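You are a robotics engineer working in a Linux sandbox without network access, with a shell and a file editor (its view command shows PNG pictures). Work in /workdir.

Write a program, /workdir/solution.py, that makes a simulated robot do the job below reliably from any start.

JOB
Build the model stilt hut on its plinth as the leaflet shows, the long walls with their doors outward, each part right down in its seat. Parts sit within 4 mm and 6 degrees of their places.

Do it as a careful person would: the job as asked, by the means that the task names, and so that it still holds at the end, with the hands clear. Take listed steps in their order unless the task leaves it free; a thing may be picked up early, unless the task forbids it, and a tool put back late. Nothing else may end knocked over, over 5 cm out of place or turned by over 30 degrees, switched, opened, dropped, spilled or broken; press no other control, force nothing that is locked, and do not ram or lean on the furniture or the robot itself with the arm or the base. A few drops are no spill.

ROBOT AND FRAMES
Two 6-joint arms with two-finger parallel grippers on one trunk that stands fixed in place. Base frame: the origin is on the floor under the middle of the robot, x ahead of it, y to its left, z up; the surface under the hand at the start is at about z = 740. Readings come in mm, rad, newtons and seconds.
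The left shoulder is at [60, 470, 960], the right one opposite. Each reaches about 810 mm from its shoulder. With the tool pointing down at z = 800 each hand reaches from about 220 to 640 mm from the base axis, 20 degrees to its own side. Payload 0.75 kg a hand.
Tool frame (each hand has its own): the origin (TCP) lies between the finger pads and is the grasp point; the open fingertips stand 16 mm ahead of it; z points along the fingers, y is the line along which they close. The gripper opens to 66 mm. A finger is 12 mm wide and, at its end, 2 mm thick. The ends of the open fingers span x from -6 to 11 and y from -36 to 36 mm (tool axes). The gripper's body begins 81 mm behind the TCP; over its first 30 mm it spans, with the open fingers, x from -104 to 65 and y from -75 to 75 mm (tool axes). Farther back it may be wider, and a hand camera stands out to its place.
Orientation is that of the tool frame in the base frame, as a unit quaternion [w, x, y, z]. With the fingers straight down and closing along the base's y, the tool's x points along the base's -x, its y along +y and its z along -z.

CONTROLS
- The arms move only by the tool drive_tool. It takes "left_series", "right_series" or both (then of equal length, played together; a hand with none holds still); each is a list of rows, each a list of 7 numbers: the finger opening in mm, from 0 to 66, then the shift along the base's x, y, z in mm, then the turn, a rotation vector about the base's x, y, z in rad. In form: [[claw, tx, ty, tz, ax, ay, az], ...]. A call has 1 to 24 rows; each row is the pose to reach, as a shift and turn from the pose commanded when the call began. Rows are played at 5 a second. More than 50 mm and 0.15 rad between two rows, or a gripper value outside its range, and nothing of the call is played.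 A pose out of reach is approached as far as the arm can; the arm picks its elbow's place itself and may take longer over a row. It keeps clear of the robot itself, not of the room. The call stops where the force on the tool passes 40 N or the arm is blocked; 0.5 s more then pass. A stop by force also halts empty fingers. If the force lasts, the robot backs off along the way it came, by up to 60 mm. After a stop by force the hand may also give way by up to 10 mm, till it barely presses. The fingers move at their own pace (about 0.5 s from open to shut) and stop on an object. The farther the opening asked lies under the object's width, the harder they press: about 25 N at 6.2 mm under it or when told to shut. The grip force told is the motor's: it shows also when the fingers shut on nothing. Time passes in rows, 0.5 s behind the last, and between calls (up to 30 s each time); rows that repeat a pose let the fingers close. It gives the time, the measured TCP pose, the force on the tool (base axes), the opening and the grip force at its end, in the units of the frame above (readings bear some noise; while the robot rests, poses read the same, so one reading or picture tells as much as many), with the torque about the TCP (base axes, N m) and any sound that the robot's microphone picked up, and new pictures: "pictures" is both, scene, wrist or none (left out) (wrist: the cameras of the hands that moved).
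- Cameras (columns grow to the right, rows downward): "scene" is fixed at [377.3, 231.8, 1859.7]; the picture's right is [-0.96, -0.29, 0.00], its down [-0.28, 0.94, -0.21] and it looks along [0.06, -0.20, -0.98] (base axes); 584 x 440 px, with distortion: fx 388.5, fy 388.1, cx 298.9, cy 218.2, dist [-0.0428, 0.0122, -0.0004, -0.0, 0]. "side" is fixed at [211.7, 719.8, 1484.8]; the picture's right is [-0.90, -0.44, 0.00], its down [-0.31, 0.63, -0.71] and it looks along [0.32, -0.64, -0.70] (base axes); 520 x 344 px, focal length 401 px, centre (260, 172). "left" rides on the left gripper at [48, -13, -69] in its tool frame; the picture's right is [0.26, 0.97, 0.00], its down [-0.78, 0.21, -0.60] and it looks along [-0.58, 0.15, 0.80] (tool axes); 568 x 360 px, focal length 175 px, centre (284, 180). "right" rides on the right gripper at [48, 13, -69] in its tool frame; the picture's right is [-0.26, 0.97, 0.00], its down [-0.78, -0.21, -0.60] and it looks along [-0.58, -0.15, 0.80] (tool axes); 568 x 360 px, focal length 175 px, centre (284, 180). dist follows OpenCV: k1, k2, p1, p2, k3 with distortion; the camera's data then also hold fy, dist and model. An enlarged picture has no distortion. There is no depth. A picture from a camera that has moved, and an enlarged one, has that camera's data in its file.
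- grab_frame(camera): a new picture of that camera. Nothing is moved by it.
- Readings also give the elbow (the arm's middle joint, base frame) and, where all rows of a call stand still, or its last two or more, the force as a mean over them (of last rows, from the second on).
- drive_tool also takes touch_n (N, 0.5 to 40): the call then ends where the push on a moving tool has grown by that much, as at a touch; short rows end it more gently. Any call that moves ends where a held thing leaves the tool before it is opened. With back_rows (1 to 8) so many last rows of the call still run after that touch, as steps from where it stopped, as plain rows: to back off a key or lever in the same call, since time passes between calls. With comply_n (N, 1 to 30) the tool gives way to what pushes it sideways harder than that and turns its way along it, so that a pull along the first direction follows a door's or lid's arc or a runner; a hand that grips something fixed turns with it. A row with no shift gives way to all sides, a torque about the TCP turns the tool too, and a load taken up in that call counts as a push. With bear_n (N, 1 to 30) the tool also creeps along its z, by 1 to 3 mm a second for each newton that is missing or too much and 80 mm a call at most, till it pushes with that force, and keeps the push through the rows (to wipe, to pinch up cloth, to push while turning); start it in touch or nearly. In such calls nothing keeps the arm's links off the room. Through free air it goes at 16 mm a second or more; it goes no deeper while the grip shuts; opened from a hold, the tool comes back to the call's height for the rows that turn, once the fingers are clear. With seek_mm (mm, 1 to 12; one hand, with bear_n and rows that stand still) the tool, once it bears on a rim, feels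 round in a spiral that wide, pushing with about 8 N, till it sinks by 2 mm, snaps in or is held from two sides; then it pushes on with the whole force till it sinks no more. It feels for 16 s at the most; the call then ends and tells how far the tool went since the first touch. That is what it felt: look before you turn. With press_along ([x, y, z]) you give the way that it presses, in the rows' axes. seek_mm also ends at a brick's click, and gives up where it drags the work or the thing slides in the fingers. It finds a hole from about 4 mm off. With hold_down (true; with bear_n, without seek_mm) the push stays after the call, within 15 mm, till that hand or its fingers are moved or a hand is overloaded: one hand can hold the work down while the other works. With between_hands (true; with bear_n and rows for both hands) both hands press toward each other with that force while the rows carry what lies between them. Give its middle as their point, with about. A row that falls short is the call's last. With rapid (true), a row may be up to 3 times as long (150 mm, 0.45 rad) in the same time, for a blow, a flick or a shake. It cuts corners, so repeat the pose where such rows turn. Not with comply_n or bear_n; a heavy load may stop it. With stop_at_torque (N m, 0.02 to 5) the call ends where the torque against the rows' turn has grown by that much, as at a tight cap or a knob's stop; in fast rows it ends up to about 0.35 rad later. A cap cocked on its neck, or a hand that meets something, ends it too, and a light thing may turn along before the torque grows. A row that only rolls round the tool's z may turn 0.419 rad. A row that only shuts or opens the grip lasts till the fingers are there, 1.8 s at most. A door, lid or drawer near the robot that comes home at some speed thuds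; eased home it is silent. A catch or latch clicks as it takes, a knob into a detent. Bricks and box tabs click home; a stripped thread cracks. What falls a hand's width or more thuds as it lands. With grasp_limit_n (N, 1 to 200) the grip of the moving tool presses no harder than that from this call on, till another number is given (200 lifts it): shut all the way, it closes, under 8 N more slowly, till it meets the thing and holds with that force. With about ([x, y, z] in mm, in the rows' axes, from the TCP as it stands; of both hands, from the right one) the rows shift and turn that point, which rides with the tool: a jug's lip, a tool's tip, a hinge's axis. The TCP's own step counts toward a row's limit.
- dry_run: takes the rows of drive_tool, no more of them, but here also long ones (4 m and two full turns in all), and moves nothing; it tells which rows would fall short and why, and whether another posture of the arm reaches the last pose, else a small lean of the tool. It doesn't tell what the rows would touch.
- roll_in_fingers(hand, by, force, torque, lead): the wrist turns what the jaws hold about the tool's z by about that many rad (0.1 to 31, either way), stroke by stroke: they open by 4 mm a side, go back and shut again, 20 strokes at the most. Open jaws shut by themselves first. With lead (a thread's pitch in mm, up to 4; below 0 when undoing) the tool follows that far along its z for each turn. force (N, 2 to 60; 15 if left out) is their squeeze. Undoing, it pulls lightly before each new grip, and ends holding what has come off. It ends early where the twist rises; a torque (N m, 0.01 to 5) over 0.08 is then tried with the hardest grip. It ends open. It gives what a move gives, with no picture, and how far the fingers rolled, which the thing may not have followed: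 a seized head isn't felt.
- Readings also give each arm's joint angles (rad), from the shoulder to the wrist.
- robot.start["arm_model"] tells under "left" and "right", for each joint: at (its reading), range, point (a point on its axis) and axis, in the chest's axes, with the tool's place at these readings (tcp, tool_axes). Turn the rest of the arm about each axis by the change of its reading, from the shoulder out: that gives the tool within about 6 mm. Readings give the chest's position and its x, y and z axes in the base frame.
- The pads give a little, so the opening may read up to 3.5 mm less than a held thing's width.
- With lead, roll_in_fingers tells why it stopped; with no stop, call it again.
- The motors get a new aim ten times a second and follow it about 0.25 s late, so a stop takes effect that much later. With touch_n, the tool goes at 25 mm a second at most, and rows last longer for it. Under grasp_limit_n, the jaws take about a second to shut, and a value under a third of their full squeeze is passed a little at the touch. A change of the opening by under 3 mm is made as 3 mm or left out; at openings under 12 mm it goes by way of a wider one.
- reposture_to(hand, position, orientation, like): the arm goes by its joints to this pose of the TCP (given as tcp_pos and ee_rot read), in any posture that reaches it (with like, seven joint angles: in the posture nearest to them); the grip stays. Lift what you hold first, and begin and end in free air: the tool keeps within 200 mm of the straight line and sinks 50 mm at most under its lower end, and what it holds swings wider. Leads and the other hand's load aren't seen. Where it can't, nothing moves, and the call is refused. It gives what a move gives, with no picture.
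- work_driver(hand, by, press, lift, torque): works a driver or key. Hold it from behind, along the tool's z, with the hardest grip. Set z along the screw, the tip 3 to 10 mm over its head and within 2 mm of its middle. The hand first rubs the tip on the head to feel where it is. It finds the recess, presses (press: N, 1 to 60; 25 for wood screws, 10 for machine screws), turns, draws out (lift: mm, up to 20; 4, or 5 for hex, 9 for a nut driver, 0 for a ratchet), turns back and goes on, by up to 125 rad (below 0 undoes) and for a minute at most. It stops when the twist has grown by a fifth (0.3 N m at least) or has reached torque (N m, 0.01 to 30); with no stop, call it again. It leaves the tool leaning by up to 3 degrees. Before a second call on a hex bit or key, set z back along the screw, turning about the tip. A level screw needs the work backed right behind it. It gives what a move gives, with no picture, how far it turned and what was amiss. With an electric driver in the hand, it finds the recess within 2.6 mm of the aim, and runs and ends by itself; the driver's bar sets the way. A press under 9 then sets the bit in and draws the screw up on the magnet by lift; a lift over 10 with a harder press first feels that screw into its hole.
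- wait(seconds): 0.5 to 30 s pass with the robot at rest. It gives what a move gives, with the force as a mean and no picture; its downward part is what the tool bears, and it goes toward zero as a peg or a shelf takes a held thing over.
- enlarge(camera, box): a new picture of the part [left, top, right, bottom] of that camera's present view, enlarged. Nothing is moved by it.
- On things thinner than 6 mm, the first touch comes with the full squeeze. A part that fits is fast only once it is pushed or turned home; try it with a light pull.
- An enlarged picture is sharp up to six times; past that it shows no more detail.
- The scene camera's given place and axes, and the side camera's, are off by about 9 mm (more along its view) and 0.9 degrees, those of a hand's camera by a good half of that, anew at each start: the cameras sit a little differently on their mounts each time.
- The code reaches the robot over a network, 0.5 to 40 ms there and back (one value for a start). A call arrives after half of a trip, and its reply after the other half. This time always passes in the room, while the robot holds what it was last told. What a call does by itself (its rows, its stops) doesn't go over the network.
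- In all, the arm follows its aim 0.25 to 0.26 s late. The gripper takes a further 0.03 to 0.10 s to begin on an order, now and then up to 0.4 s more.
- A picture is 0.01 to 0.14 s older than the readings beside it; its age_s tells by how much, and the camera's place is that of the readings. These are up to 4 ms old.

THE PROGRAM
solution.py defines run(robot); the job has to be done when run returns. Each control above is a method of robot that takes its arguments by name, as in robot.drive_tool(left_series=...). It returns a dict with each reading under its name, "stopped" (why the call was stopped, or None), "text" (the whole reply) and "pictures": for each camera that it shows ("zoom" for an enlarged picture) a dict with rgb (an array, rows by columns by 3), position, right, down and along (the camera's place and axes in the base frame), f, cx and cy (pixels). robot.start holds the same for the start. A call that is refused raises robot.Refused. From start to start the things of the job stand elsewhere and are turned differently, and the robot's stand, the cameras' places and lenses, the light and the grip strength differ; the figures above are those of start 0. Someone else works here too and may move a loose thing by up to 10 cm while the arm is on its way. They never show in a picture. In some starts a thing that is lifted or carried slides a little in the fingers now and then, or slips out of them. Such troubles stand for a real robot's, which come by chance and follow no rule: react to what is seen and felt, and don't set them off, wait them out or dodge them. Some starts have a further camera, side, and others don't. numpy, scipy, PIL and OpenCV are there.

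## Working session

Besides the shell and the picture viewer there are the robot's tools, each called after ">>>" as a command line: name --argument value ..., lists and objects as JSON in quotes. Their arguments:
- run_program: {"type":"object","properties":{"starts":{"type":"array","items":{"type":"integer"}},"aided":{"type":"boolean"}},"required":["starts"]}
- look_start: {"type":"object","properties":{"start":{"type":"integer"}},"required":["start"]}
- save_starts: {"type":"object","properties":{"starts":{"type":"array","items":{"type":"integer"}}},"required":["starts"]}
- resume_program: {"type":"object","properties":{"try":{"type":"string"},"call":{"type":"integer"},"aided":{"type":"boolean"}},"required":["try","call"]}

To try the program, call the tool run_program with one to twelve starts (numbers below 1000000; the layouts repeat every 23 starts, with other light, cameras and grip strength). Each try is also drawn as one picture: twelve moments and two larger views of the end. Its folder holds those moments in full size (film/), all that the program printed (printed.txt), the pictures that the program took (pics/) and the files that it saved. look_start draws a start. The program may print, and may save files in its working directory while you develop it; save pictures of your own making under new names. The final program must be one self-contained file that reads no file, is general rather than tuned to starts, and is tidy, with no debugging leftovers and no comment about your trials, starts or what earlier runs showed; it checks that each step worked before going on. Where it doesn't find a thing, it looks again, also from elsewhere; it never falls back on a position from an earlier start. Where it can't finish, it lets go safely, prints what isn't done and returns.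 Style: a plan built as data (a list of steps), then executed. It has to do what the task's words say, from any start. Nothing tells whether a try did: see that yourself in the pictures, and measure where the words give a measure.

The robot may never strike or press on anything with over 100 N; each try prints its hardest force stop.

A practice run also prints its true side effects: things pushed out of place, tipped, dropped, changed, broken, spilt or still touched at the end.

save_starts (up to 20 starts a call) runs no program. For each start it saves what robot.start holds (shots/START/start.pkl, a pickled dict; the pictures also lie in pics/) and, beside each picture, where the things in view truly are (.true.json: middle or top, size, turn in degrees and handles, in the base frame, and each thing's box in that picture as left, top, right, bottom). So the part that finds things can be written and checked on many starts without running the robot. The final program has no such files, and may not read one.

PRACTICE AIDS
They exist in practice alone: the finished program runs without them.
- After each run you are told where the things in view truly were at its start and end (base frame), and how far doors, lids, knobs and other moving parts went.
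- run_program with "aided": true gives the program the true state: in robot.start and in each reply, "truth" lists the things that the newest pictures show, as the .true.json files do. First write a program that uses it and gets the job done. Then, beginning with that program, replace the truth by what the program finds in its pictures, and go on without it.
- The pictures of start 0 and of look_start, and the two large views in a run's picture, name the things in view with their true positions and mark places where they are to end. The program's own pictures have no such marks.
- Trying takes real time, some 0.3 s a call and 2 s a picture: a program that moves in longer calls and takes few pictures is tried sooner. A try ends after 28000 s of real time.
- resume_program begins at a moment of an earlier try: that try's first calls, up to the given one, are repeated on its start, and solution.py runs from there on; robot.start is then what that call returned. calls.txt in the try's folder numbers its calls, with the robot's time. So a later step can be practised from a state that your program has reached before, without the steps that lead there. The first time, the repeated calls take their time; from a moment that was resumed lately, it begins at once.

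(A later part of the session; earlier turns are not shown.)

```bash
cd /workdir; cat dev/m3_kit.py dev/m4_vision.py
```

```text
from m2_solid import *
# ---------------------------------------------------------------- the kit (mm; each part stands on z = 0)

TABLE_Z = 740.0
PLINTH_TOP, SOCKET_DEPTH = 24.1, 18.0
HUT_X, HUT_Y = -4.5, 27.5
SPAN, HALF_BAY, RAIL_X = 42.1, 28.6, 79.3
STILT_TOP, BEAM_TOP, DECK_TOP, WALL_TOP = 66.0, 13.7, 7.7, 49.8
FLAG_SOCKET = (-87.6, -80.8)
BOAT_PEGS, STAIR_PEGS = [(39.9, -70.6), (71.9, -70.6)], [(-24.6, -42.7), (-24.6, -70.8)]
STAIRS_AT = (-24.6, -62.8)
BOTH = (-1, 1)


def peg(x, y, foot, top):
    return turned(x, y, [(foot, 8.0), (top - 2.3, 8.0), (top, 5.3)], "peg")


def hole(x, y, z, diameter):
    return patch(circle(x, y, diameter), z + 0.02, "hole")


def plinth_solids():
    shore = [(110, 12.5), (83.2, -0.1), (57.2, -32.5), (13.45, -44.8), (-6, -73.2), (0.8, -102.5)]
    sockets = [(HUT_X + i * SPAN, HUT_Y + j * SPAN) for i in BOTH for j in BOTH] + [FLAG_SOCKET]
    return ([box(-110, 110, -102.5, 102.5, 0, PLINTH_TOP, "sand")]
            + [patch([(110, -102.5)] + bay, PLINTH_TOP, "water") for bay in (shore[:3], shore[2:])]
            + [hole(x, y, PLINTH_TOP, 14.5) for x, y in sockets]
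            + [peg(x, y, PLINTH_TOP, PLINTH_TOP + 7) for x, y in BOAT_PEGS + STAIR_PEGS])


def stilt_solids():
    return [turned(0, 0, [(0, 11.2), (2.3, 13.9), (STILT_TOP, 13.9)], "dark"), peg(0, 0, STILT_TOP, 77)]


def beam_solids():
    return ([box(-8.95, 8.95, -56.6, 56.6, 0, BEAM_TOP, "dark")] + [hole(0, s * SPAN, BEAM_TOP, 8.7) for s in BOTH]
            + [peg(0, s * HALF_BAY, BEAM_TOP, 29.4) for s in BOTH])


def deck_solids():
    return ([box(-88.2, 88.2, -28.15, 28.15, 0, DECK_TOP, "deck")] + [hole(s * SPAN, 0, DECK_TOP, 8.7) for s in BOTH]
            + [peg(s * RAIL_X, 0, DECK_TOP, 15.05) for s in BOTH])


def wall_solids():
    face = 7.05
    solids = [box(-53.9, 53.9, -face, face, 0, WALL_TOP, "wall"),
              panel(1, -face, -9.8, 9.8, 0.4, 39.4, "white"), panel(1, -face, -7.4, 7.4, 0.4, 36.9, "frame", 2)]
    for s in BOTH:
        solids += [peg(s * HALF_BAY, 0, WALL_TOP, 57.3),
                   box(s * 30.7, s * 34.4, face, 10.55, 0, 46, "rib"), box(s * 49.85, s * 53.3, face, 10.55, 0, 46, "rib"),
                   panel(1, -face, s * 18.4, s * 45.5, 17.1, 37.8, "frame"),
                   panel(1, -face, s * 24.7, s * 39.15, 17.1, 37.8, "white", 2),
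                   panel(1, -face, s * 26.6, s * 37.25, 19.0, 35.9, "pane", 3)]
    return solids


def end_solids():
    return [box(-6.95, 6.95, -20.65, 20.65, 0, 49, "white")] + [panel(0, s * 6.95, -9, 9, 17.2, 37.3, "frame") for s in BOTH]


def railing_solids():
    posts = [box(-2.25, 2.25, y - 2.25, y + 2.25, 7.6, 24.1, "white") for y in (0, 17.1, -17.1, 40.3, -40.3, 52.4, -52.4)]
    return ([box(-8, 8, -55, 55, 0, 7.6, "white"), box(-5.85, 5.85, -55, 55, 24.1, 31.8, "white")]
            + [hole(0, s * HALF_BAY, 7.6, 8.7) for s in BOTH] + posts)


def roof_solids():
    gable = [(-47.2, 0), (47.2, 0), (47.2, 8.7), (6.8, 33.9), (-6.8, 33.9), (-47.2, 8.7)]
    return [Solid([[(s * 27.85, y, z) for y, z in gable] for s in BOTH], "red"), box(-27.6, 27.6, -6.8, 6.8, 33.9, 44.4, "red")]


def boat_solids():
    side = [(1, 0), (0.74, 0.68), (0.44, 1), (-0.44, 1), (-0.74, 0.68)]
    hull = [(s * 45.9 * a, s * 13 * b) for s in BOTH for a, b in side]
    return [Solid([ring(hull, 0), ring(hull, 14.1)], "blue", round_=True), box(-13.8, 13.8, -7.8, 7.8, 14.1, 23.2, "white")]


def stairs_solids():
    return [box(-15, 15, -30.2 + 8.66 * i, 30.2, 9.87 * i, 9.87 * (i + 1), "deck") for i in range(7)]


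def flag_solids():
    pennant = Solid([[(-3, s, 93.4), (-3, s, 109), (-29.9, s, 101.2)] for s in BOTH], "green")
    return [turned(0, 0, [(0, 11.2), (2.3, 13.8), (60.6, 13.8), (68.9, 6.6)], "white"), turned(0, 0, [(68.9, 6.6), (111.9, 6.6)], "white"), pennant]


def rack_solids():
    return [box(-110.25, 110.25, -22.05, 22.05, 0, 17.7, "rack")] + [hole(46 * i, 0, 17.7, 15.7) for i in range(-2, 3)]


def leaflet_solids():
    board = [(0, 2.5), (3, 0.5), (153, 259), (150, 261)]
    return [Solid([[(x, s * 212, z) for x, z in board] for s in BOTH], "paper")]


def table_solids():
    return [box(-300, 300, -600, 600, -25, 0, "table")]


SHAPES = {name: Shape(make()) for name, make in dict(
    plinth=plinth_solids, rack=rack_solids, stilt=stilt_solids, beam=beam_solids, deck=deck_solids, wall=wall_solids,
    end=end_solids, railing=railing_solids, roof=roof_solids, boat=boat_solids, stairs=stairs_solids,
    flag=flag_solids, leaflet=leaflet_solids, table=table_solids).items()}
TWOFOLD = {"rack", "stilt", "beam", "deck", "end", "railing", "roof", "boat"}
KIT = dict(deck=2, roof=2, beam=2, wall=2, stairs=1, boat=1, railing=2, end=2, flag=1, stilt=4)
RACK_FLOOR = 4.0
SIDES, ENDS, TOP = [(1, 0, 0), (-1, 0, 0)], [(0, 1, 0), (0, -1, 0)], [(0, 0, 1)]
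OTHER_FACES = dict(
    stilt=SIDES[:1], flag=[(math.cos(a * DEG), math.sin(a * DEG), 0) for a in (-101, -54, 0, 54, 101)], beam=SIDES + ENDS,
    deck=[(0, 0.3, 1)], wall=ENDS + SIDES, end=SIDES + ENDS + TOP, railing=SIDES + ENDS + TOP, boat=ENDS + TOP,
    roof=SIDES + [(0, 1, 1), (0, -1, 1)], stairs=SIDES + [(0, 1, 0), (0, -1, 1)])


def resting(shape, down):
    """The pose in which a shape rests on the table, on the firm face of its hull that looks most nearly this way."""
    normals, offsets = shape.hull[:, :3], shape.hull[:, 3]
    feet = shape.centre - normals * (normals @ shape.centre + offsets)[:, None]
    firm = shape.hull[(feet @ normals.T + offsets).max(1) < 0.01]
    face = firm[np.argmax(firm[:, :3] @ down)]
    return pose((0, 0, TABLE_Z - face[3]), Rotation.align_vectors([-UP], [face[:3]])[0].as_matrix())


STANDING = upright(0, 0, TABLE_Z)
RESTS = {kind: [STANDING] + [resting(SHAPES[kind], down) for down in faces] for kind, faces in OTHER_FACES.items()}


class Seat:
    """A part's place on the plinth, how deep it sinks into it, and the seats that guide it at points (x, y)."""

    def __init__(self, label, kind, x, y, z, depth, guides=(), yaw=0.0):
        self.label, self.kind, self.depth, self.guides = label, kind, depth, guides
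        self.place, self.part, self.spare = upright(x, y, z, yaw), None, min(depth - 4.5, 38.0)
        turns = 24 if kind == "stilt" else 2 if kind in TWOFOLD else 1
        self.variants = [self.place @ upright(0, 0, 0, 2 * math.pi * i / turns) for i in range(turns)]


def leaflet_stages():
    """The seats, grouped and ordered as the leaflet's steps."""
    across, along = {-1: "left", 1: "right"}, {-1: "front", 1: "back"}
    foot = PLINTH_TOP - SOCKET_DEPTH
    floor = foot + STILT_TOP + BEAM_TOP + DECK_TOP
    at = lambda x, y: (HUT_X + x, HUT_Y + y)
    stilts = {(i, j): Seat(f"{along[j]} {across[i]} stilt", "stilt", *at(i * SPAN, j * SPAN), foot, SOCKET_DEPTH)
              for i in BOTH for j in BOTH}
    beams = {i: Seat(f"{across[i]} beam", "beam", *at(i * SPAN, 0), foot + STILT_TOP, 11.0,
                     [(stilts[i, j], at(i * SPAN, j * SPAN)) for j in BOTH]) for i in BOTH}
    on_beams = lambda j: [(beams[i], at(i * SPAN, j * HALF_BAY)) for i in BOTH]
    decks = {j: Seat(f"{along[j]} deck board", "deck", *at(0, j * HALF_BAY), floor - DECK_TOP, 15.7, on_beams(j)) for j in BOTH}
    walls = {j: Seat(f"{along[j]} long wall", "wall", *at(0, j * HALF_BAY), floor, 8.0, on_beams(j), (j + 1) * math.pi / 2)
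             for j in BOTH}
    between = lambda guides, x: [(guides[j], at(x, j * HALF_BAY)) for j in BOTH]
    ends = [Seat(f"{across[i]} end wall", "end", *at(i * SPAN, 0), floor, WALL_TOP, between(walls, i * SPAN)) for i in BOTH]
    railings = [Seat(f"{across[i]} railing", "railing", *at(i * RAIL_X, 0), floor, 7.35, between(decks, i * RAIL_X)) for i in BOTH]
    roofs = [Seat(f"{across[i]} roof half", "roof", *at(i * HALF_BAY, 0), floor + WALL_TOP, 7.5, between(walls, i * HALF_BAY))
             for i in BOTH]
    yard = [Seat("boat", "boat", *np.mean(BOAT_PEGS, 0), PLINTH_TOP, 7.0), Seat("stairs", "stairs", *STAIRS_AT, PLINTH_TOP, 7.0)]
    flag = [Seat("flagpole", "flag", *FLAG_SOCKET, foot, SOCKET_DEPTH)]
    return [list(stilts.values()), list(beams.values()), list(decks.values()), list(walls.values()), ends, railings, roofs, yard, flag]


PLATFORM = Body("platform", Shape([box(-300, 195, -620, 620, 700, 838, "black", drawn=False)]), np.eye(4))


class Relief:
    """The height of all that stands on the table, on a grid of millimetres."""

    def __init__(self, bodies, low=(100, -760), size=(880, 1520)):
        self.low, self.grown = np.array(low), {0: np.full(size, TABLE_Z, np.float32)}
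        for body in bodies:
            world = body.world
            for solid in body.shape.solids:
                if not solid.paint:
                    self.raise_by(solid, world)

    def raise_by(self, solid, world):
        corners, height = apply(world, solid.corners)[:, :2] - self.low, self.grown[0]
        first, last = (np.clip(np.rint(c), 0, height.shape).astype(int) for c in (corners.min(0), corners.max(0) + 1))
        x, y = np.meshgrid(*(np.arange(a, b, dtype=np.float32) + c for a, b, c in zip(first, last, self.low)), indexing="ij")
        top, bottom = np.full(x.shape, np.inf), np.full(x.shape, -np.inf)
        for normal, offset in zip(solid.normals @ world[:3, :3].T, solid.offsets):
            level = (offset + normal @ world[:3, 3] - normal[0] * x - normal[1] * y) / math.copysign(max(abs(normal[2]), 1e-6), normal[2])
            top, bottom = (np.minimum(top, level), bottom) if math.copysign(1, normal[2]) > 0 else (top, np.maximum(bottom, level))
        cells = height[first[0]:last[0], first[1]:last[1]]
        cells[top >= bottom] = np.maximum(cells, top)[top >= bottom]

    def heights(self, points, margin):
        """The greatest height within a margin round each point."""
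        pitch = 1 if margin < 9 else 4
        if margin not in self.grown:
            cells = cv2.dilate(self.grown[0], np.ones((pitch, pitch)))[pitch // 2::pitch, pitch // 2::pitch]
            self.grown[margin] = cv2.dilate(cells, cv2.getStructuringElement(cv2.MORPH_ELLIPSE, (2 * (margin // pitch) + 1,) * 2))
        height = self.grown[margin]
        x, y = (np.clip(((points[..., i] - self.low[i] + 0.5) / pitch).astype(np.int32), 0, height.shape[i] - 1) for i in (0, 1))
        return height[x, y]

    def lift(self, points, margin, over):
        """By how much each cloud of points has to rise to keep a margin sideways and another one upward."""
        return (self.heights(points, margin) + over - points[..., 2]).max(-1)
from m2_solid import *
# ---------------------------------------------------------------- fitting shapes to pictures

DARK_LEVEL = 20.0
PALETTE = np.array(list(COLOURS.values()), float)


class Shot:
    """A picture without distortion and the frame of the camera that took it."""

    def __init__(self, picture, frame):
        self.frame, self.rgb = frame, picture["rgb"]
        self.f, self.centre = picture["f"], np.array([picture["cx"], picture["cy"]]) - 0.5
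        self.size = np.array(self.rgb.shape[1::-1])
        self.slopes = {}

    def pixels(self, points):
        """Pixels of points given in the camera's own axes."""
        return self.centre + self.f * points[..., :2] / np.maximum(points[..., 2:], 1e-3)

    def project(self, points):
        return self.pixels(apply(inverse(self.frame.world), points))

    def rays(self, pixels):
        return np.c_[(pixels - self.centre) / self.f, np.ones(len(pixels))]

    def on_level(self, pixels, z):
        camera = self.frame.world
        rays = self.rays(np.atleast_2d(pixels)) @ camera[:3, :3].T
        return camera[:3, 3] + rays * ((z - camera[2, 3]) / rays[:, 2])[:, None]

    def holds(self, pixels, margin=0.0):
        return ((pixels >= margin) & (pixels <= self.size - 1 - margin)).all(-1)

    def slope(self, blur):
        """The change of tone along the columns and along the rows, and the brightness."""
        if blur not in self.slopes:
            soft = cv2.GaussianBlur(self.rgb.astype(np.float32), (0, 0), blur) + DARK_LEVEL
            gain = (1.2 + 2.0 * blur) / 8
            self.slopes[blur] = [cv2.Sobel(soft, -1, dx, 1 - dx, scale=gain) / soft for dx in (1, 0)]
            self.slopes[blur].append(cv2.cvtColor(soft, cv2.COLOR_RGB2GRAY))
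        return self.slopes[blur]


def look_up(image, pixels):
    grid = pixels.astype(np.float32)
    return cv2.remap(image, grid[..., 0], grid[..., 1], cv2.INTER_LINEAR, borderMode=cv2.BORDER_CONSTANT)


class Hits:
    """What the rays through some pixels meet first."""

    def __init__(self, shot, bodies, pixels):
        count, camera = len(pixels), shot.frame.world
        rays = shot.rays(pixels)
        heading = unit(rays)
        self.depth, self.normal = np.full(count, np.inf), np.zeros((count, 3))
        self.body, self.solid, self.material = (np.full(count, UNKNOWN) for _ in range(3))
        self.round, self.drawn = np.zeros(count, bool), np.ones(count, bool)
        for b, body in enumerate(bodies):
            world = body.world
            eye = inverse(world) @ camera
            near = self.toward(heading @ eye[:3, :3].T, eye[:3, 3], body.shape)
            if not len(near):
                continue
            local = rays[near] @ eye[:3, :3].T
            local_heading = unit(local)
            for s, solid in enumerate(body.shape.solids):
                some = self.toward(local_heading, eye[:3, 3], solid)
                if not len(some):
                    continue
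                rate = local[some] @ solid.normals.T
                at = (solid.offsets - solid.normals @ eye[:3, 3]) / np.where(abs(rate) < 1e-12, 1e-12, rate)
                entries = np.where(rate < 0, at, -np.inf)
                face, entry = entries.argmax(1), entries.max(1)
                hit = (entry > 0) & (entry < np.where(rate >= 0, at, np.inf).min(1)) & (entry < self.depth[near[some]])
                rows = near[some[hit]]
                self.depth[rows], self.body[rows], self.solid[rows] = entry[hit], b, s
                self.material[rows], self.round[rows], self.drawn[rows] = solid.material, solid.round, bool(solid.edges)
                self.normal[rows] = solid.normals[face[hit]] @ world[:3, :3].T
        light = 0.63 + 0.37 * self.normal[:, 2]
        self.tone = np.log(PALETTE[self.material] * light[:, None] + DARK_LEVEL)

    @staticmethod
    def toward(heading, eye, thing):
        way = thing.middle - eye
        clear = way @ way - thing.radius ** 2
        return np.flatnonzero(heading @ way > math.sqrt(clear)) if clear > 0 else np.arange(len(heading))


class Outline:
    """Points on the visible edges of some bodies, with the change of tone expected across each."""

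    def __init__(self, shot, bodies, others=(), spacing=4.0):
        self.shot, self.bodies = shot, list(bodies)
        camera = shot.frame.world
        columns = [self.sample(b, body, camera, spacing) for b, body in enumerate(self.bodies) if body.shape.drawn]
        body, solid, piece, along, local, seen, across = (np.concatenate(c) for c in zip(*columns))
        pixel, count = shot.pixels(seen), len(body)
        hits = Hits(shot, self.bodies + [o for o in others if o not in self.bodies],
                    np.vstack([pixel - 1.5 * across, pixel + 1.5 * across]))
        a, b = slice(0, count), slice(count, None)
        slack = 0.6 + 8 * seen[:, 2] / shot.f
        own = [(hits.body[i] == body) & (hits.solid[i] == solid) for i in (a, b)]
        hidden = [~mine & (hits.depth[i] < seen[:, 2] - slack) for mine, i in zip(own, (a, b))]
        alike = hits.material[a] == hits.material[b]
        flush = ((hits.normal[a] * hits.normal[b]).sum(1) > 0.9) & alike
        keep = (own[0] | own[1]) & ~hidden[0] & ~hidden[1] & ~flush & hits.drawn[a] & hits.drawn[b]
        known = (hits.material[a] != UNKNOWN) & (hits.material[b] != UNKNOWN)
        change = hits.tone[b] - hits.tone[a]
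        colour = np.log(PALETTE[hits.material[b]] / PALETTE[hits.material[a]])
        contrast = np.maximum(3 * np.linalg.norm(colour - colour.mean(1, keepdims=True), axis=1),
                              np.minimum(np.linalg.norm(change, axis=1), np.linalg.norm(colour, axis=1)))
        signed = known & ~alike & (contrast > 0.7)
        keep &= ~(known & (np.maximum(PALETTE[hits.material[a], 0], PALETTE[hits.material[b], 0]) < 80) & (hits.body[a] != hits.body[b]))
        self.body, self.piece, self.along, self.local = body[keep], piece[keep], along[keep], local[keep]
        self.seen, self.pixel, self.across = seen[keep], pixel[keep], across[keep]
        self.change, self.signed = change[keep], signed[keep]
        self.weight = np.where(signed, 1.0, np.where(alike, 0.4, 0.6))[keep]

    def sample(self, index, body, camera, spacing):
        shape, shot = body.shape, self.shot
        view = inverse(camera) @ body.world
        way = inverse(view)[:3, 3] - shape.start
        left, right = (way * shape.left).sum(1) > 0, (way * shape.right).sum(1) > 0
        pieces = np.flatnonzero(np.where(shape.soft, left != right, left | right))
        first, last = apply(view, shape.start[pieces]), apply(view, shape.start[pieces] + shape.step[pieces])
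        p, q = shot.pixels(first), shot.pixels(last)
        inside = (first[:, 2] > 8) & (last[:, 2] > 8) & (shot.holds(p) | shot.holds(q))
        pieces, run = pieces[inside], (q - p)[inside]
        length = np.linalg.norm(run, axis=1)
        ends = np.cumsum(length)
        marks = np.arange(spacing / 2, ends[-1] if len(ends) else 0, spacing)
        which = np.searchsorted(ends, marks)
        along = 1 - (ends[which] - marks) / length[which]
        piece = pieces[which]
        local = shape.start[piece] + along[:, None] * shape.step[piece]
        seen = apply(view, local)
        across = unit(run[which])[:, ::-1] * (1, -1)
        keep = shot.holds(shot.pixels(seen), 3)
        return [c[keep] for c in (np.full(len(piece), index), shape.owner[piece], piece, along, local, seen, across)]

    def motion(self, free):
        """How each point moves in the picture with the twists of the free frames: points x 2 x twists."""
        camera, count = self.shot.frame.world, len(self.body)
        x, y, z = self.seen.T
        lens = self.shot.f / z[:, None, None] * np.stack([np.c_[np.ones(count), np.zeros(count), -x / z],
                                                          np.c_[np.zeros(count), np.ones(count), -y / z]], 1)
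        out = np.zeros((count, 2, 6 * len(free)))
        for i, frame in enumerate(free):
            sign = np.array([int(b.rides_on(frame)) - int(self.shot.frame.rides_on(frame)) for b in self.bodies])
            rows = np.flatnonzero(sign[self.body])
            if len(rows):
                view = inverse(frame.world) @ camera
                shift = sign[self.body[rows], None, None] * lens[rows] @ view[:3, :3].T
                out[rows, :, 6 * i:6 * i + 3] = shift
                out[rows, :, 6 * i + 3:6 * i + 6] = np.cross(apply(view, self.seen[rows])[:, None], shift)
        return out

    def response(self, pixels, blur, rows=slice(None)):
        """How much the picture at these pixels (points x tries x 2) looks like each point's edge."""
        by_column, by_row, _ = self.shot.slope(blur)
        across = self.across[rows, None].astype(np.float32)
        step = look_up(by_column, pixels), look_up(by_row, pixels)
        change = step[0] * across[..., :1] + step[1] * across[..., 1:]
        askew = step[0] * across[..., 1:] - step[1] * across[..., :1]
        size2 = np.einsum("ijk,ijk->ij", change, change) + 1e-9
        size = np.sqrt(size2) * (size2 / (size2 + np.einsum("ijk,ijk->ij", askew, askew))) ** 2
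        stress = lambda c: c - 0.6 * c.mean(-1, keepdims=True)
        stressed = stress(change)
        match = np.einsum("ijk,ik->ij", stressed, unit(stress(self.change[rows])).astype(np.float32))
        match /= np.sqrt(np.einsum("ijk,ijk->ij", stressed, stressed)) + 1e-9
        return size * np.where(self.signed[rows, None], np.clip(0.35 + 0.75 * match, 0, 1) ** 2, 1.0)

    def find_edges(self, reach):
        """Notes the likeliest edges across each point, within reach pixels."""
        offsets = np.arange(-reach - 1, reach + 2, dtype=float)
        self.offset, self.strength = np.zeros((len(self.body), 3)), np.zeros((len(self.body), 3))
        if not len(self.body):
            return
        pixels = self.pixel[:, None] + offsets[:, None] * self.across[:, None]
        relative = self.response(pixels, 0.9)
        step = relative * look_up(self.shot.slope(0.9)[2], pixels)
        before, at, after = step[:, :-2], step[:, 1:-1], step[:, 2:]
        peaks = np.where((at > before) & (at >= after), relative[:, 1:-1], 0)
        best = np.argsort(-peaks, axis=1)[:, :3]
        before, at, after, peaks = (np.take_along_axis(v, best, 1) for v in (before, at, after, peaks))
        between = 0.5 * (after - before) / (2 * at - before - after + 1e-9)
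        self.offset = offsets[1:-1][best] + np.clip(between, -0.5, 0.5)
        self.strength = saturate(peaks) * np.sqrt(peaks / (peaks[:, :1] + 1e-9))


def saturate(response):
    return response ** 2 / (response ** 2 + 0.1 ** 2)


class Fit:
    """Moves the free frames (frame: covariance of its present pose) till the bodies' edges lie on the pictures'."""

    NOISE = 2.5

    def __init__(self, views, free, others=(), spacing=4.0):
        self.views, self.others, self.spacing = views, list(others), spacing
        self.free = list(free)
        self.origin = [f.local.copy() for f in self.free]
        self.prior = np.zeros((6 * len(free),) * 2)
        for i, frame in enumerate(self.free):
            self.prior[6 * i:6 * i + 6, 6 * i:6 * i + 6] = np.linalg.inv(free[frame])
        self.information, self.outlines = self.prior, []

    def moved(self):
        return np.concatenate([twist_between(o, f.local) for o, f in zip(self.origin, self.free)] + [[]])

    def move(self, twists):
        for frame, twist in zip(self.free, twists.reshape(-1, 6)):
            frame.local = frame.local @ nudge(twist)

    def trace(self, spacing):
        outlines = [Outline(shot, bodies, self.others, spacing) for shot, bodies in self.views]
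        return [o for o in outlines if len(o.body)]

    def search(self, blurs=(6.0, 3.0), tries=700, points=260):
        """Tries many poses drawn from the prior, drawing nearer to the best ones."""
        random = np.random.default_rng(0)
        outlines = self.trace(2 * self.spacing)
        total = sum(len(o.body) for o in outlines)
        if total < 10:
            return self
        rows = [np.flatnonzero(random.random(len(o.body)) < points * o.weight / (0.7 * total)) for o in outlines]
        sets = [(o, r, o.motion(self.free)[r]) for o, r in zip(outlines, rows) if len(r)]
        root, moved = np.linalg.cholesky(np.linalg.inv(self.prior)), self.moved()
        mean, cover = np.linalg.solve(root, moved), np.eye(len(root))
        for blur in np.repeat(blurs, 3):
            draws = random.multivariate_normal(mean, cover, tries, method="cholesky")
            draws[0] = mean
            twists = draws @ root.T - moved
            score = -0.002 * points * np.square(draws).sum(1)
            for o, r, motion in sets:
                pixels = o.pixel[r, None] + (motion @ twists.T).transpose(0, 2, 1)
                response = o.response(pixels, float(blur), r)
                score += o.weight[r] @ (response / (response + 0.25))
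            best = draws[np.argsort(-score)[:tries // 20]]
            mean, cover = best[:tries // 100].mean(0), 0.85 * np.cov(best.T) + 0.15 * cover
        self.move(root @ mean - moved)
        return self

    def settle(self, reaches=(10, 4)):
        """Pulls the edges onto the nearest like edges of the pictures, ever more choosily."""
        for reach in reaches:
            self.outlines = self.trace(self.spacing)
            if not self.outlines:
                break
            for o in self.outlines:
                o.find_edges(reach)
            slope = np.vstack([np.einsum("ij,ijk->ik", o.across, o.motion(self.free)) for o in self.outlines])
            offset, strength, weight = (np.concatenate([getattr(o, a) for o in self.outlines])
                                        for a in ("offset", "strength", "weight"))
            moved, twists = self.moved(), np.zeros(slope.shape[1])
            for width in np.geomspace(max(reach / 2, 1.0), max(reach / 8, 0.9), 9):
                error = offset - (slope @ twists)[:, None]
                belief = strength * np.exp(-0.5 * (error / width) ** 2)
                belief *= (weight / (belief.sum(1) + 0.15) / self.NOISE ** 2)[:, None]
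                self.information = self.prior + slope.T @ (slope * belief.sum(1)[:, None])
                twists = np.linalg.solve(self.information, slope.T @ (belief * offset).sum(1) - self.prior @ moved)
            self.move(twists)
            error = offset - (slope @ twists)[:, None]
            found = np.minimum(1, 1.25 * (strength * np.exp(-0.5 * (error / 1.3) ** 2)).max(1))
            for o, part in zip(self.outlines, np.split(found, np.cumsum([len(o.body) for o in self.outlines]))):
                o.found = part
        return self

    def support(self, *bodies):
        """The share of these bodies' edges that the pictures show, and the number of points behind it."""
        found = total = 0.0
        for o in self.outlines:
            weight = o.weight ** 2 * np.array([b in bodies for b in o.bodies])[o.body]
            found, total = found + weight @ o.found, total + weight.sum()
        return found / (total + 1e-9), total

    def covariance(self, frame):
        i = 6 * self.free.index(frame)
        return np.linalg.inv(self.information)[i:i + 6, i:i + 6]

    def evidence(self, frame, floor):
        """The pose of a free frame and its covariance as the pictures alone give them, no surer than the floor."""
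        i = 6 * self.free.index(frame)
        both, prior = np.linalg.inv(self.covariance(frame)), self.prior[i:i + 6, i:i + 6]
        covariance = np.linalg.inv(both - 0.999 * prior)
        return frame.local @ nudge(covariance @ prior @ self.moved()[i:i + 6] * 0.999), covariance + floor
```

```bash
cd /workdir; cat dev/m5_find.py dev/m6_arm.py
```

```text
from m3_kit import *
from m4_vision import *
# ---------------------------------------------------------------- finding things in a picture


def camera_pose(picture):
    axes = np.array([picture["right"], picture["down"], picture["along"]]).T
    return pose(picture["position"], Rotation.from_matrix(axes).as_matrix())


def stitch(whole, tiles):
    """One large picture from enlarged parts of a view, all as bright as the whole view."""
    f = max(tile["f"] for tile in tiles)
    spans = [(np.array([[0, 0], t["rgb"].shape[1::-1]]) - (t["cx"], t["cy"])) * f / t["f"] for t in tiles]
    low, high = np.floor(np.min(spans, (0, 1))), np.ceil(np.max(spans, (0, 1)))
    size = tuple(int(n) for n in high - low)

    def lay(picture, layer):
        scale = f / picture["f"]
        shift = -low - 0.5 - scale * (np.array([picture["cx"], picture["cy"]]) - 0.5)
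        return cv2.warpAffine(layer, np.c_[scale * np.eye(2), shift], size, flags=cv2.INTER_CUBIC)

    guide = lay(whole, whole["rgb"])
    rgb, best = guide.copy(), np.zeros(size[::-1], np.uint8)
    for tile in tiles:
        rows, columns = np.indices(tile["rgb"].shape[:2])
        depth = np.minimum(np.minimum(rows, rows[::-1]), np.minimum(columns, columns[:, ::-1]))
        laid, inner = lay(tile, tile["rgb"]), lay(tile, np.clip(depth - 2, 0, 255).astype(np.uint8))
        fair = (inner > 0) & (guide[..., 1] > 40)
        gain = np.median(guide[fair][::7] / (laid[fair][::7] + 0.5), axis=0) if fair.any() else 1.0
        rgb[inner > best] = np.clip(laid[inner > best] * gain, 0, 255)
        best = np.maximum(best, inner)
    return dict(rgb=rgb, f=f, cx=-low[0], cy=-low[1])


def tint_of(colour):
    """Redness, blueness and brightness, as logarithms."""
    log = np.log(np.asarray(colour, np.float32) + DARK_LEVEL)
    return np.stack([log[..., 0] - log[..., 1], log[..., 2] - log[..., 1], log[..., 1]], -1)


def misfit(gap, width, shade, shine):
    """The squared size of a difference of tints, where so much shade and shine cost nothing."""
    too_far = np.maximum(0, np.maximum(gap[..., 2] - shine, -gap[..., 2] - shade))
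    return (gap[..., 0] ** 2 + gap[..., 1] ** 2) / width ** 2 + (too_far / 0.06) ** 2


class Tints:
    """How much each pixel of a shot looks like each material, from -1 to 1, judged against the table's colour."""

    def __init__(self, shot, distance):
        self.shot, self.distance, self.maps = shot, distance, {}
        self.step = max(1, round(1.6 * shot.f / distance))
        tint = tint_of(cv2.resize(shot.rgb, None, fx=1 / self.step, fy=1 / self.step, interpolation=cv2.INTER_AREA))
        spots = shot.project([(x, y, TABLE_Z) for x in range(320, 800, 10) for y in range(-520, 520, 10)])
        cells = self.cells(spots[shot.holds(spots, 4)], tint.shape)
        v, u = np.indices(tint.shape[:2], np.float32) / tint.shape[1] - 0.4
        terms = np.stack([np.ones_like(u), u, v, u * u, u * v, v * v], -1)
        samples, at, trend = tint[cells], terms[cells], np.zeros((6, 3))
        greyish = (abs(samples[:, :2] - tint_of(PALETTE[0])[:2]).max(1) < 0.13) & (samples[:, 2] > 4.3)
        level = np.median(samples[greyish], axis=0) if greyish.any() else tint_of(PALETTE[0])
        for width in (0.05, 0.035, 0.025, 0.02):
            weight = np.exp(-0.5 * np.square((samples - level - at @ trend) / (width, width, 4 * width)).sum(1))[:, None]
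            trend = np.linalg.solve(at.T @ (weight * at) + 0.1 * np.eye(6), at.T @ (weight * (samples - level)))
        self.tint = tint - level - terms @ trend.astype(np.float32)
        self.unlike_table = misfit(self.tint, 0.025, 0.6, 0.05)
        self.open = np.ones(tint.shape[:2], np.float32)
        self.maps[MATERIALS.index("white")] = self.whiteness()

    def cells(self, pixels, shape):
        cells = np.rint((pixels + 0.5) / self.step - 0.5).astype(int)
        return np.clip(cells[..., 1], 0, shape[0] - 1), np.clip(cells[..., 0], 0, shape[1] - 1)

    def whiteness(self):
        """White is brighter than the table or, in the shade, warmer than the table's shadows."""
        red, blue, bright = self.tint.transpose(2, 0, 1)
        apart = (red - blue + np.where(bright > 0, 0.6, 0.14) * bright - 0.04) / 0.035
        plain = np.minimum((0.3 - (red - blue) - 0.3 * np.maximum(bright, 0)) / 0.05, (0.12 - abs(red + blue + 0.02)) / 0.04)
        return np.clip(np.minimum(np.maximum(apart, -0.6), np.minimum(plain, (bright + 0.9) / 0.2)), -1, 1)

    def likeness(self, material):
        if material not in self.maps:
            own = tint_of(PALETTE[material]) - tint_of(PALETTE[0])
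            unlike = misfit(self.tint - own, 0.05 + 0.2 * norm(own[:2]), 0.75, 0.2 if PALETTE[material, 1] > 100 else 0.4)
            self.maps[material] = np.clip(np.minimum(1.2 - unlike / 4, (self.unlike_table - unlike - 1) / 3), -1, 1)
        return self.maps[material]

    def cover(self, bodies):
        """Leaves out the pixels that these bodies account for."""
        shown, eye = np.zeros(self.open.shape, np.uint8), inverse(self.shot.frame.world)
        solids = [(apply(body.world, solid.corners), solid.material) for body in bodies for solid in body.shape.solids]
        for corners, material in sorted(solids, key=lambda item: item[0][:, 2].max()):
            corners = apply(eye, corners)
            if corners[:, 2].min() > 5:
                cells = np.rint((self.shot.pixels(corners) + 0.5) / self.step - 0.5).astype(np.int32)
                cv2.fillConvexPoly(shown, cv2.convexHull(cells), material)
        self.open[:] = 1
        for material in np.unique(shown[shown > 0]):
            there = shown == material
            zone = cv2.dilate(there.astype(np.uint8), np.ones((3, 3))) > 0
            usual = np.median(self.tint[there], axis=0)
            width = max(0.04, 2.5 * np.median(np.linalg.norm((self.tint[there] - usual)[:, :2], axis=1)))
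            novel = np.clip(misfit(self.tint[zone] - usual, width, 0.8, 0.45) / 3 - 1, 0, 1)
            self.open[zone] = np.minimum(self.open[zone], novel * (MATERIALS[material] not in ("paper", "black")))

    def read(self, materials, pixels):
        """Likeness at pixels (tries x points x 2) to the material of each point; 0 where nothing can be told."""
        rows, columns = self.cells(pixels, self.tint.shape)
        out = np.zeros(rows.shape, np.float32)
        for material in np.unique(materials):
            some = materials == material
            out[:, some] = self.likeness(material)[rows[:, some], columns[:, some]]
        return out * self.open[rows, columns] * self.shot.holds(pixels)

    def table_pose(self):
        """The pose of the table top, from the near side of the largest patch of its colour."""
        bare = cv2.morphologyEx((self.unlike_table < 3).astype(np.uint8), cv2.MORPH_OPEN, np.ones((3, 3)))
        _, labels, stats, _ = cv2.connectedComponentsWithStats(bare, connectivity=4)
        rows, columns = np.nonzero(labels == 1 + stats[1:, cv2.CC_STAT_AREA].argmax())
        points = self.shot.on_level((np.c_[columns, rows] + 0.5) * self.step - 0.5, TABLE_Z)
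        yaw = (cv2.minAreaRect(points[:, :2].astype(np.float32))[2] * DEG + math.pi / 4) % (math.pi / 2) - math.pi / 4
        low, high = np.percentile(points @ rot_z(yaw), (0.1, 99.9), axis=0)
        return upright(0, 0, TABLE_Z, yaw) @ pose((low[0] + SHAPES["table"].high[0], (low[1] + high[1]) / 2, 0))


class Stamp:
    """The pixels that a body covers in a shot and those just round it, with their materials."""

    def __init__(self, shot, body, others=(), count=500):
        self.anchor = shot.project(apply(body.world, body.shape.core))
        corners = shot.project(apply(body.world, body.shape.corners))
        low, high = corners.min(0), corners.max(0)
        pitch = math.sqrt(cv2.contourArea(cv2.convexHull(corners.astype(np.float32))) / count * 2.5) + 1e-3
        pitch = max(pitch, (high - low).max() / 60)
        grid = np.stack(np.meshgrid(*(np.arange(a - 2.2 * pitch, b + 2.2 * pitch, pitch) for a, b in zip(low, high))), -1)
        pixels = grid.reshape(-1, 2)
        alone = Hits(shot, [body], pixels)
        hits = Hits(shot, [body] + [o for o in others if o is not body], pixels) if others else alone
        inside = (hits.body == 0) & (shot.holds(pixels) if others else True)
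        self.in_view = inside.sum() / ((alone.body == 0).sum() + 1e-9)
        self.materials = hits.material[inside]
        counts = np.bincount(self.materials, minlength=1)
        self.main, self.weights = counts.argmax(), 1 / np.sqrt(counts[self.materials] + 0.1 * counts.max())
        round_it = cv2.dilate(inside.reshape(grid.shape[:2]).astype(np.uint8), np.ones((3, 3))).ravel() > 0
        self.inner, self.outer = pixels[inside] - self.anchor, pixels[round_it & (hits.material <= 0)] - self.anchor

    def scores(self, tints, anchors):
        """How well the colours fit with the body's middle at these pixels."""
        inner = tints.read(self.materials, anchors[:, None] + self.inner)
        outer = tints.read(np.full(len(self.outer), self.main), anchors[:, None] + self.outer)
        return inner @ self.weights / (self.weights.sum() + 1e-9) - np.maximum(outer, 0).sum(1) / (len(self.outer) + 1e-9)


def likely_poses(tints, kind, rests, spots, count):
    """The poses whose colours fit best, of a thing in any of these resting poses over any of these points."""
    shot, shape, found = tints.shot, SHAPES[kind], []
    promise = cv2.dilate(cv2.blur(tints.likeness(shape.solids[0].material) * tints.open, (3, 3)), np.ones((11, 11)))
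    for rest in rests:
        middle = apply(rest, shape.core)
        points = spots + (0, 0, middle[2] - TABLE_Z)
        anchors = shot.project(points)
        hopeful = (promise[tints.cells(anchors, promise.shape)] > 0.4) & shot.holds(anchors)
        points, anchors = points[hopeful], anchors[hopeful]
        blocks = np.unique(points // (tints.distance / 8.5), axis=0, return_inverse=True)[1].ravel()
        turns = int(np.clip(2 * math.pi * norm(np.ptp(apply(rest, shape.corners), axis=0)[:2]) / 16, 16, 48)) // 4 * 4
        needed = turns // 2 if kind in TWOFOLD and rest[2, 2] > 0.99 else turns
        for block, turn in itertools.product(np.unique(blocks), range(needed)):
            rows = np.flatnonzero(blocks == block)
            centred = upright(0, 0, 0, 2 * math.pi * turn / turns) @ shifted(rest, -middle)
            stamp = Stamp(shot, Body(kind, shape, shifted(centred, points[rows].mean(0))), count=250)
            scores = stamp.scores(tints, anchors[rows])
            found += [(scores[i], shifted(centred, points[rows[i]])) for i in np.argsort(-scores)[:12] if scores[i] > 0.1]
    found.sort(key=lambda item: -item[0])
    kept = []
    for score, place in found:
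        rivals = [other for other in kept if norm(apply(other, shape.core) - apply(place, shape.core)) < 0.4 * shape.radius]
        if len(rivals) < 4 and all(norm(other[:3, :3] - place[:3, :3]) > 0.7 for other in rivals):
            kept.append(place)
            if len(kept) == count:
                break
    return kept
from m5_find import *
# ---------------------------------------------------------------- one arm

UPPER_ARM, FOREARM, HAND_LENGTH = np.array([59.4, 0, 300]), 300.1, 199.9
LOWEST = np.array([-3.05, -1.815, 0.46, -3.05, -1.83, -3.05])
HIGHEST = np.array([3.05, 1.22, 3.1, 3.05, 2.2, 3.05])
WIDEST = 66.0
STIFFNESS = np.array([43.0, 265, 227, 10, 37, 10.4])


def finger_shape(side):
    mirrored = lambda outline, z: [(x, side * y, z) for x, y in outline]
    tip = mirrored(rectangle(-2.6, 7.3, 0.2, 1.75), 16)
    root = [(-16.1, 3.8), (15.9, 2.0), (15.5, 19.2), (-13.3, 19.2)]
    behind = [mirrored(rectangle(-18, 18, 0, 22), -22), mirrored(rectangle(-26, 26, 0, 42), -81)]
    return Shape([Solid([tip, mirrored(root, -24)], "black", round_=True), Solid(behind, "black", drawn=False)])


class Kinematics:
    """Joint angles to tool poses and back, in the frame of the shoulder."""

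    def __init__(self, side):
        self.sign = -side

    def links(self, q):
        s = self.sign
        upper = rot_z(s * q[0]) @ rot_y(q[1])
        fore = upper @ rot_y(q[2])
        wrist = fore @ rot_z(s * q[3])
        tool = wrist @ rot_y(q[4]) @ rot_z(s * q[5])
        elbow = upper @ UPPER_ARM
        centre = elbow + FOREARM * fore[:, 2]
        axes = np.array([s * UP, upper[:, 1], upper[:, 1], s * fore[:, 2], wrist[:, 1], s * tool[:, 2]])
        return pose(centre + HAND_LENGTH * tool[:, 2], tool), axes, np.array([0 * UP, 0 * UP, elbow, centre, centre, centre])

    def forward(self, q):
        return self.links(q)[0]

    def jacobian(self, q):
        tool, axes, pivots = self.links(q)
        return np.vstack([np.cross(axes, tool[:3, 3] - pivots).T, axes.T])

    def backward(self, tools):
        """Joint angles for tool poses (... x 4 x 4); out of reach, the elbow's lies under its range."""
        centre = tools[..., :3, 3] - HAND_LENGTH * tools[..., :3, 2]
        upper, crook = norm(UPPER_ARM), math.atan2(UPPER_ARM[0], UPPER_ARM[2])
        cosine = (np.square(centre).sum(-1) - upper ** 2 - FOREARM ** 2) / (2 * upper * FOREARM)
        bend = np.arccos(np.clip(cosine, -1, 1))
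        swing = np.arctan2(centre[..., 1], centre[..., 0])
        lift = (np.arctan2(np.hypot(centre[..., 0], centre[..., 1]), centre[..., 2])
                - np.arctan2(FOREARM * np.sin(bend), upper + FOREARM * np.cos(bend)) - crook)
        c, s, pitch = np.cos(swing), np.sin(swing), lift + bend + crook
        fore = np.stack([np.stack([c * np.cos(pitch), s * np.cos(pitch), -np.sin(pitch)], -1), np.stack([-s, c, 0 * c], -1),
                         np.stack([c * np.sin(pitch), s * np.sin(pitch), np.cos(pitch)], -1)], -2)
        w = fore @ tools[..., :3, :3]
        return np.stack([self.sign * swing, lift, bend + crook, self.sign * np.arctan2(w[..., 1, 2], w[..., 0, 2]),
                         np.arccos(np.clip(w[..., 2, 2], -1, 1)), self.sign * np.arctan2(w[..., 2, 1], -w[..., 2, 0])], -1)


class Calibration:
    """The true joint zeros, shoulder pose and camera mount, fitted to where the hand camera saw itself."""

    SPREAD = np.r_[[0.008] * 3, [0.03] * 3, 14, 14, 1.5, 0.005, 0.005, 0.009, [5.0] * 3, [0.007] * 3]

    def __init__(self, kinematics, shoulder, mount):
        self.kinematics, self.given_shoulder, self.given_mount = kinematics, shoulder, mount
        self.sightings, self.covariance = [], np.diag(self.SPREAD ** 2)
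        self.adopt(np.zeros(18))

    def adopt(self, errors):
        self.errors, self.zero = errors, errors[:6]
        self.shoulder, self.mount = self.given_shoulder @ nudge(errors[6:12]), self.given_mount @ nudge(errors[12:])

    def tool(self, q):
        return self.shoulder @ self.kinematics.forward(q + self.zero)

    def joints(self, tools):
        return self.kinematics.backward(inverse(self.shoulder) @ tools) - self.zero

    def camera(self, q):
        """The camera's pose and how its twist depends on the errors; for q None, its pose on the tool."""
        if q is None:
            return self.mount, np.eye(18)[12:]
        tool, axes, pivots = self.kinematics.links(q + self.zero)
        camera = tool @ self.mount
        turning = lambda axes, pivots: np.c_[np.cross(axes, camera[:3, 3] - pivots) @ camera[:3, :3], axes @ camera[:3, :3]]
        slope = np.vstack([turning(axes, pivots), np.c_[camera[:3, :3], np.zeros((3, 3))], turning(np.eye(3), 0), np.eye(6)])
        return self.shoulder @ camera, slope.T

    def doubt(self, q):
        slope = self.camera(q)[1]
        return slope @ self.covariance @ slope.T

    def learn(self, q, seen, covariance):
        self.sightings = self.sightings[:8] + self.sightings[8:][-40:] + [(q, seen, np.linalg.inv(covariance))]
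        for rounds in range(3):
            information = np.diag(self.SPREAD ** -2.0)
            pull = -information @ self.errors
            for q, seen, weight in self.sightings:
                camera, slope = self.camera(q)
                miss = twist_between(camera, seen)
                weight = weight / (1 + miss @ weight @ miss / 20 * (rounds > 0))
                information, pull = information + slope.T @ weight @ slope, pull + slope.T @ weight @ miss
            self.covariance = np.linalg.inv(information)
            self.adopt(self.errors + self.covariance @ pull)


class Slack:
    """How far each joint's command has to lead it, either way, before it moves: six middles and six half widths."""

    JERK = np.array([0.0018, 0.0013, 0.0018, 0.0016, 0.0014, 0.0018])

    def __init__(self):
        self.state = np.array([0, -0.015, -0.005, 0, -0.002, 0, 0.003, 0.012, 0.007, 0.003, 0.004, 0.003])
        self.covariance = np.diag([0.006 ** 2] * 6 + [0.003 ** 2] * 6)

    def lead(self, ways):
        return self.state[:6] + ways * np.maximum(self.state[6:], 0.001)

    def leads(self, ways, present):
        """The leads that move joints these ways; the others keep their present ones, short of moving."""
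        return np.where(ways, self.lead(ways), np.clip(present, self.lead(-0.85), self.lead(0.85)))

    def loosen(self, jacobian, change):
        """Grows the doubt with a change of the commands: loads vary, and the point that the motors aim at wanders."""
        aim, turn = np.linalg.inv(jacobian)[:, :3], norm(change[:5])
        self.covariance[:6, :6] += aim @ aim.T * min(0.045 * norm(jacobian[:3] @ change), 2.0)
        self.covariance += np.diag([0.0003 ** 2 + (0.005 * turn) ** 2] * 6 + [0.0001 ** 2 + (0.0015 * turn) ** 2] * 6)

    def learn(self, ways, lag, moved):
        """Takes in by how much the joints lagged behind their commands at the end of a move."""
        went = abs(moved) > 0.0013
        ways = np.where(went, np.sign(moved), ways)
        for j in sorted(np.flatnonzero(ways), key=lambda j: not went[j]):
            row = np.eye(12)[j] + ways[j] * np.eye(12)[6 + j]
            miss = lag[j] - row @ self.state
            if went[j] or miss * ways[j] > 0:
                gain = self.covariance @ row / (row @ self.covariance @ row + self.JERK[j] ** 2)
                self.state += gain * miss
                self.covariance -= went[j] * np.outer(gain, row @ self.covariance)


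class Arm:
    def __init__(self, robot, name):
        self.robot, self.name, self.side = robot, name, 1 if name == "left" else -1
        self.kinematics, self.slack = Kinematics(self.side), Slack()
        self.shoulder = pose((60, 470 * self.side, 960))
        self.command, self.opening = self.read_pose(robot.start), WIDEST
        mount = inverse(self.command) @ camera_pose(robot.start["pictures"][name])
        self.truth = Calibration(self.kinematics, self.shoulder, mount)
        self.hand, self.bias = Frame(np.eye(4)), np.eye(4)
        self.camera = Frame(mount, self.hand)
        self.fingers = [Body("finger", finger_shape(s), np.eye(4), self.hand) for s in BOTH]
        self.read(robot.start)

    def read_pose(self, reply):
        w, x, y, z = reply[self.name + "_ee_rot"]
        return pose(reply[self.name + "_tcp_pos"], Rotation.from_quat([x, y, z, w]).as_matrix())

    def read(self, reply):
        """Takes the joint angles from a reply, refined by the finer reading of the tool's place."""
        q = np.delete(reply[self.name + "_joint angles"], 2)
        miss = gap_between(self.shoulder @ self.kinematics.forward(q), self.read_pose(reply))
        weight = 1 / np.array([0.1] * 3 + [0.0013] * 3)
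        slope = self.kinematics.jacobian(q) * weight[:, None]
        self.q = q + np.linalg.solve(slope.T @ slope + np.eye(6) / 0.0007 ** 2, slope.T @ (miss * weight))
        self.width, self.reply = reply[self.name + "_grip_width"], reply
        self.update()

    def update(self):
        self.hand.local, self.camera.local = self.truth.tool(self.q) @ self.bias, self.truth.mount
        for side, finger in zip(BOTH, self.fingers):
            finger.local = pose((0, side * self.width / 2, 0))

    def joints(self, tools):
        return self.truth.joints(tools @ inverse(self.bias))

    @property
    def commanded(self):
        return self.kinematics.backward(inverse(self.shoulder) @ self.command)

    def send(self, commands, **options):
        """Plays joint commands as rows, with more rows between those that lie too far apart."""
        tools, last = [], self.commanded
        self.slack.loosen(self.kinematics.jacobian(commands[-1]), commands[-1] - last)
        for q in commands:
            gap = gap_between(self.kinematics.forward(last), self.kinematics.forward(q))
            count = math.ceil(max(norm(gap[:3]) / 44, norm(gap[3:]) / 0.13, 0.1))
            tools += [self.shoulder @ self.kinematics.forward(step) for step in np.linspace(last, q, count + 1)[1:]]
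            last = q
        while tools:
            batch, tools = tools[:24], tools[24:]
            rows = [[float(self.opening), *map(float, gap_between(self.command, tool))] for tool in batch]
            reply = self.robot.drive_tool(**{self.name + "_series": rows}, **options)
            self.read(reply)
            self.command = batch[-1]
            if reply["stopped"]:
                self.command = self.read_pose(reply)
                return reply["stopped"]
        return None

    def follow(self, path, learn=True, hold=0):
        """Moves through joint angles, each joint's command leading it by its slack."""
        start, at, ways, present, commands = self.q, self.q, np.zeros(6), self.commanded - self.q, []
        for q in path:
            moving = abs(q - at) > 0.0007
            ways, at = np.where(moving, np.sign(q - at), ways), np.where(moving, q, at)
            commands.append(q + self.slack.leads(ways, present))
        stopped = self.send(commands + [commands[-1]] * hold)
        if learn and not stopped:
            self.slack.learn(ways, commands[-1] - self.q, self.q - start if len(path) < 5 else ways)
        return stopped

    def creep(self, goal, point, care, learn=True):
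        """One short step toward a pose, by only those joints whose jerk costs less than it gains; care weighs the misses."""
        now, slope = self.hand.world, self.kinematics.jacobian(self.q + self.truth.zero)
        slope[:3] += np.cross(slope[3:].T, now[:3, :3] @ point).T
        miss = np.r_[apply(goal, point) - apply(now, point), gap_between(now, goal)[3:]] * care
        slope, present, options = slope * care[:, None], self.commanded - self.q, []
        for used in itertools.product((0, 1), repeat=6):
            step = np.linalg.lstsq(slope * used, miss, rcond=None)[0] * used
            crossing = self.slack.leads(np.sign(step), present) - present
            jerks = used * (np.square(self.slack.JERK) + np.square(0.2 * crossing))
            options.append((np.square(miss - slope @ step).sum() + np.square(slope).sum(0) @ jerks, step))
        step = min(options, key=lambda option: option[0])[1]
        return self.follow([self.q + step], learn) if step.any() else None

    def repost(self, q):
        """Goes to a posture by the robot's own means, after which the commanded pose is known exactly."""
        tool = self.shoulder @ self.kinematics.forward(q)
        x, y, z, w = Rotation.from_matrix(tool[:3, :3]).as_quat()
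        self.read(self.robot.reposture_to(hand=self.name, position=tool[:3, 3].tolist(), orientation=[w, x, y, z],
                                          like=np.insert(q, 2, 0).tolist()))
        self.command = tool
```

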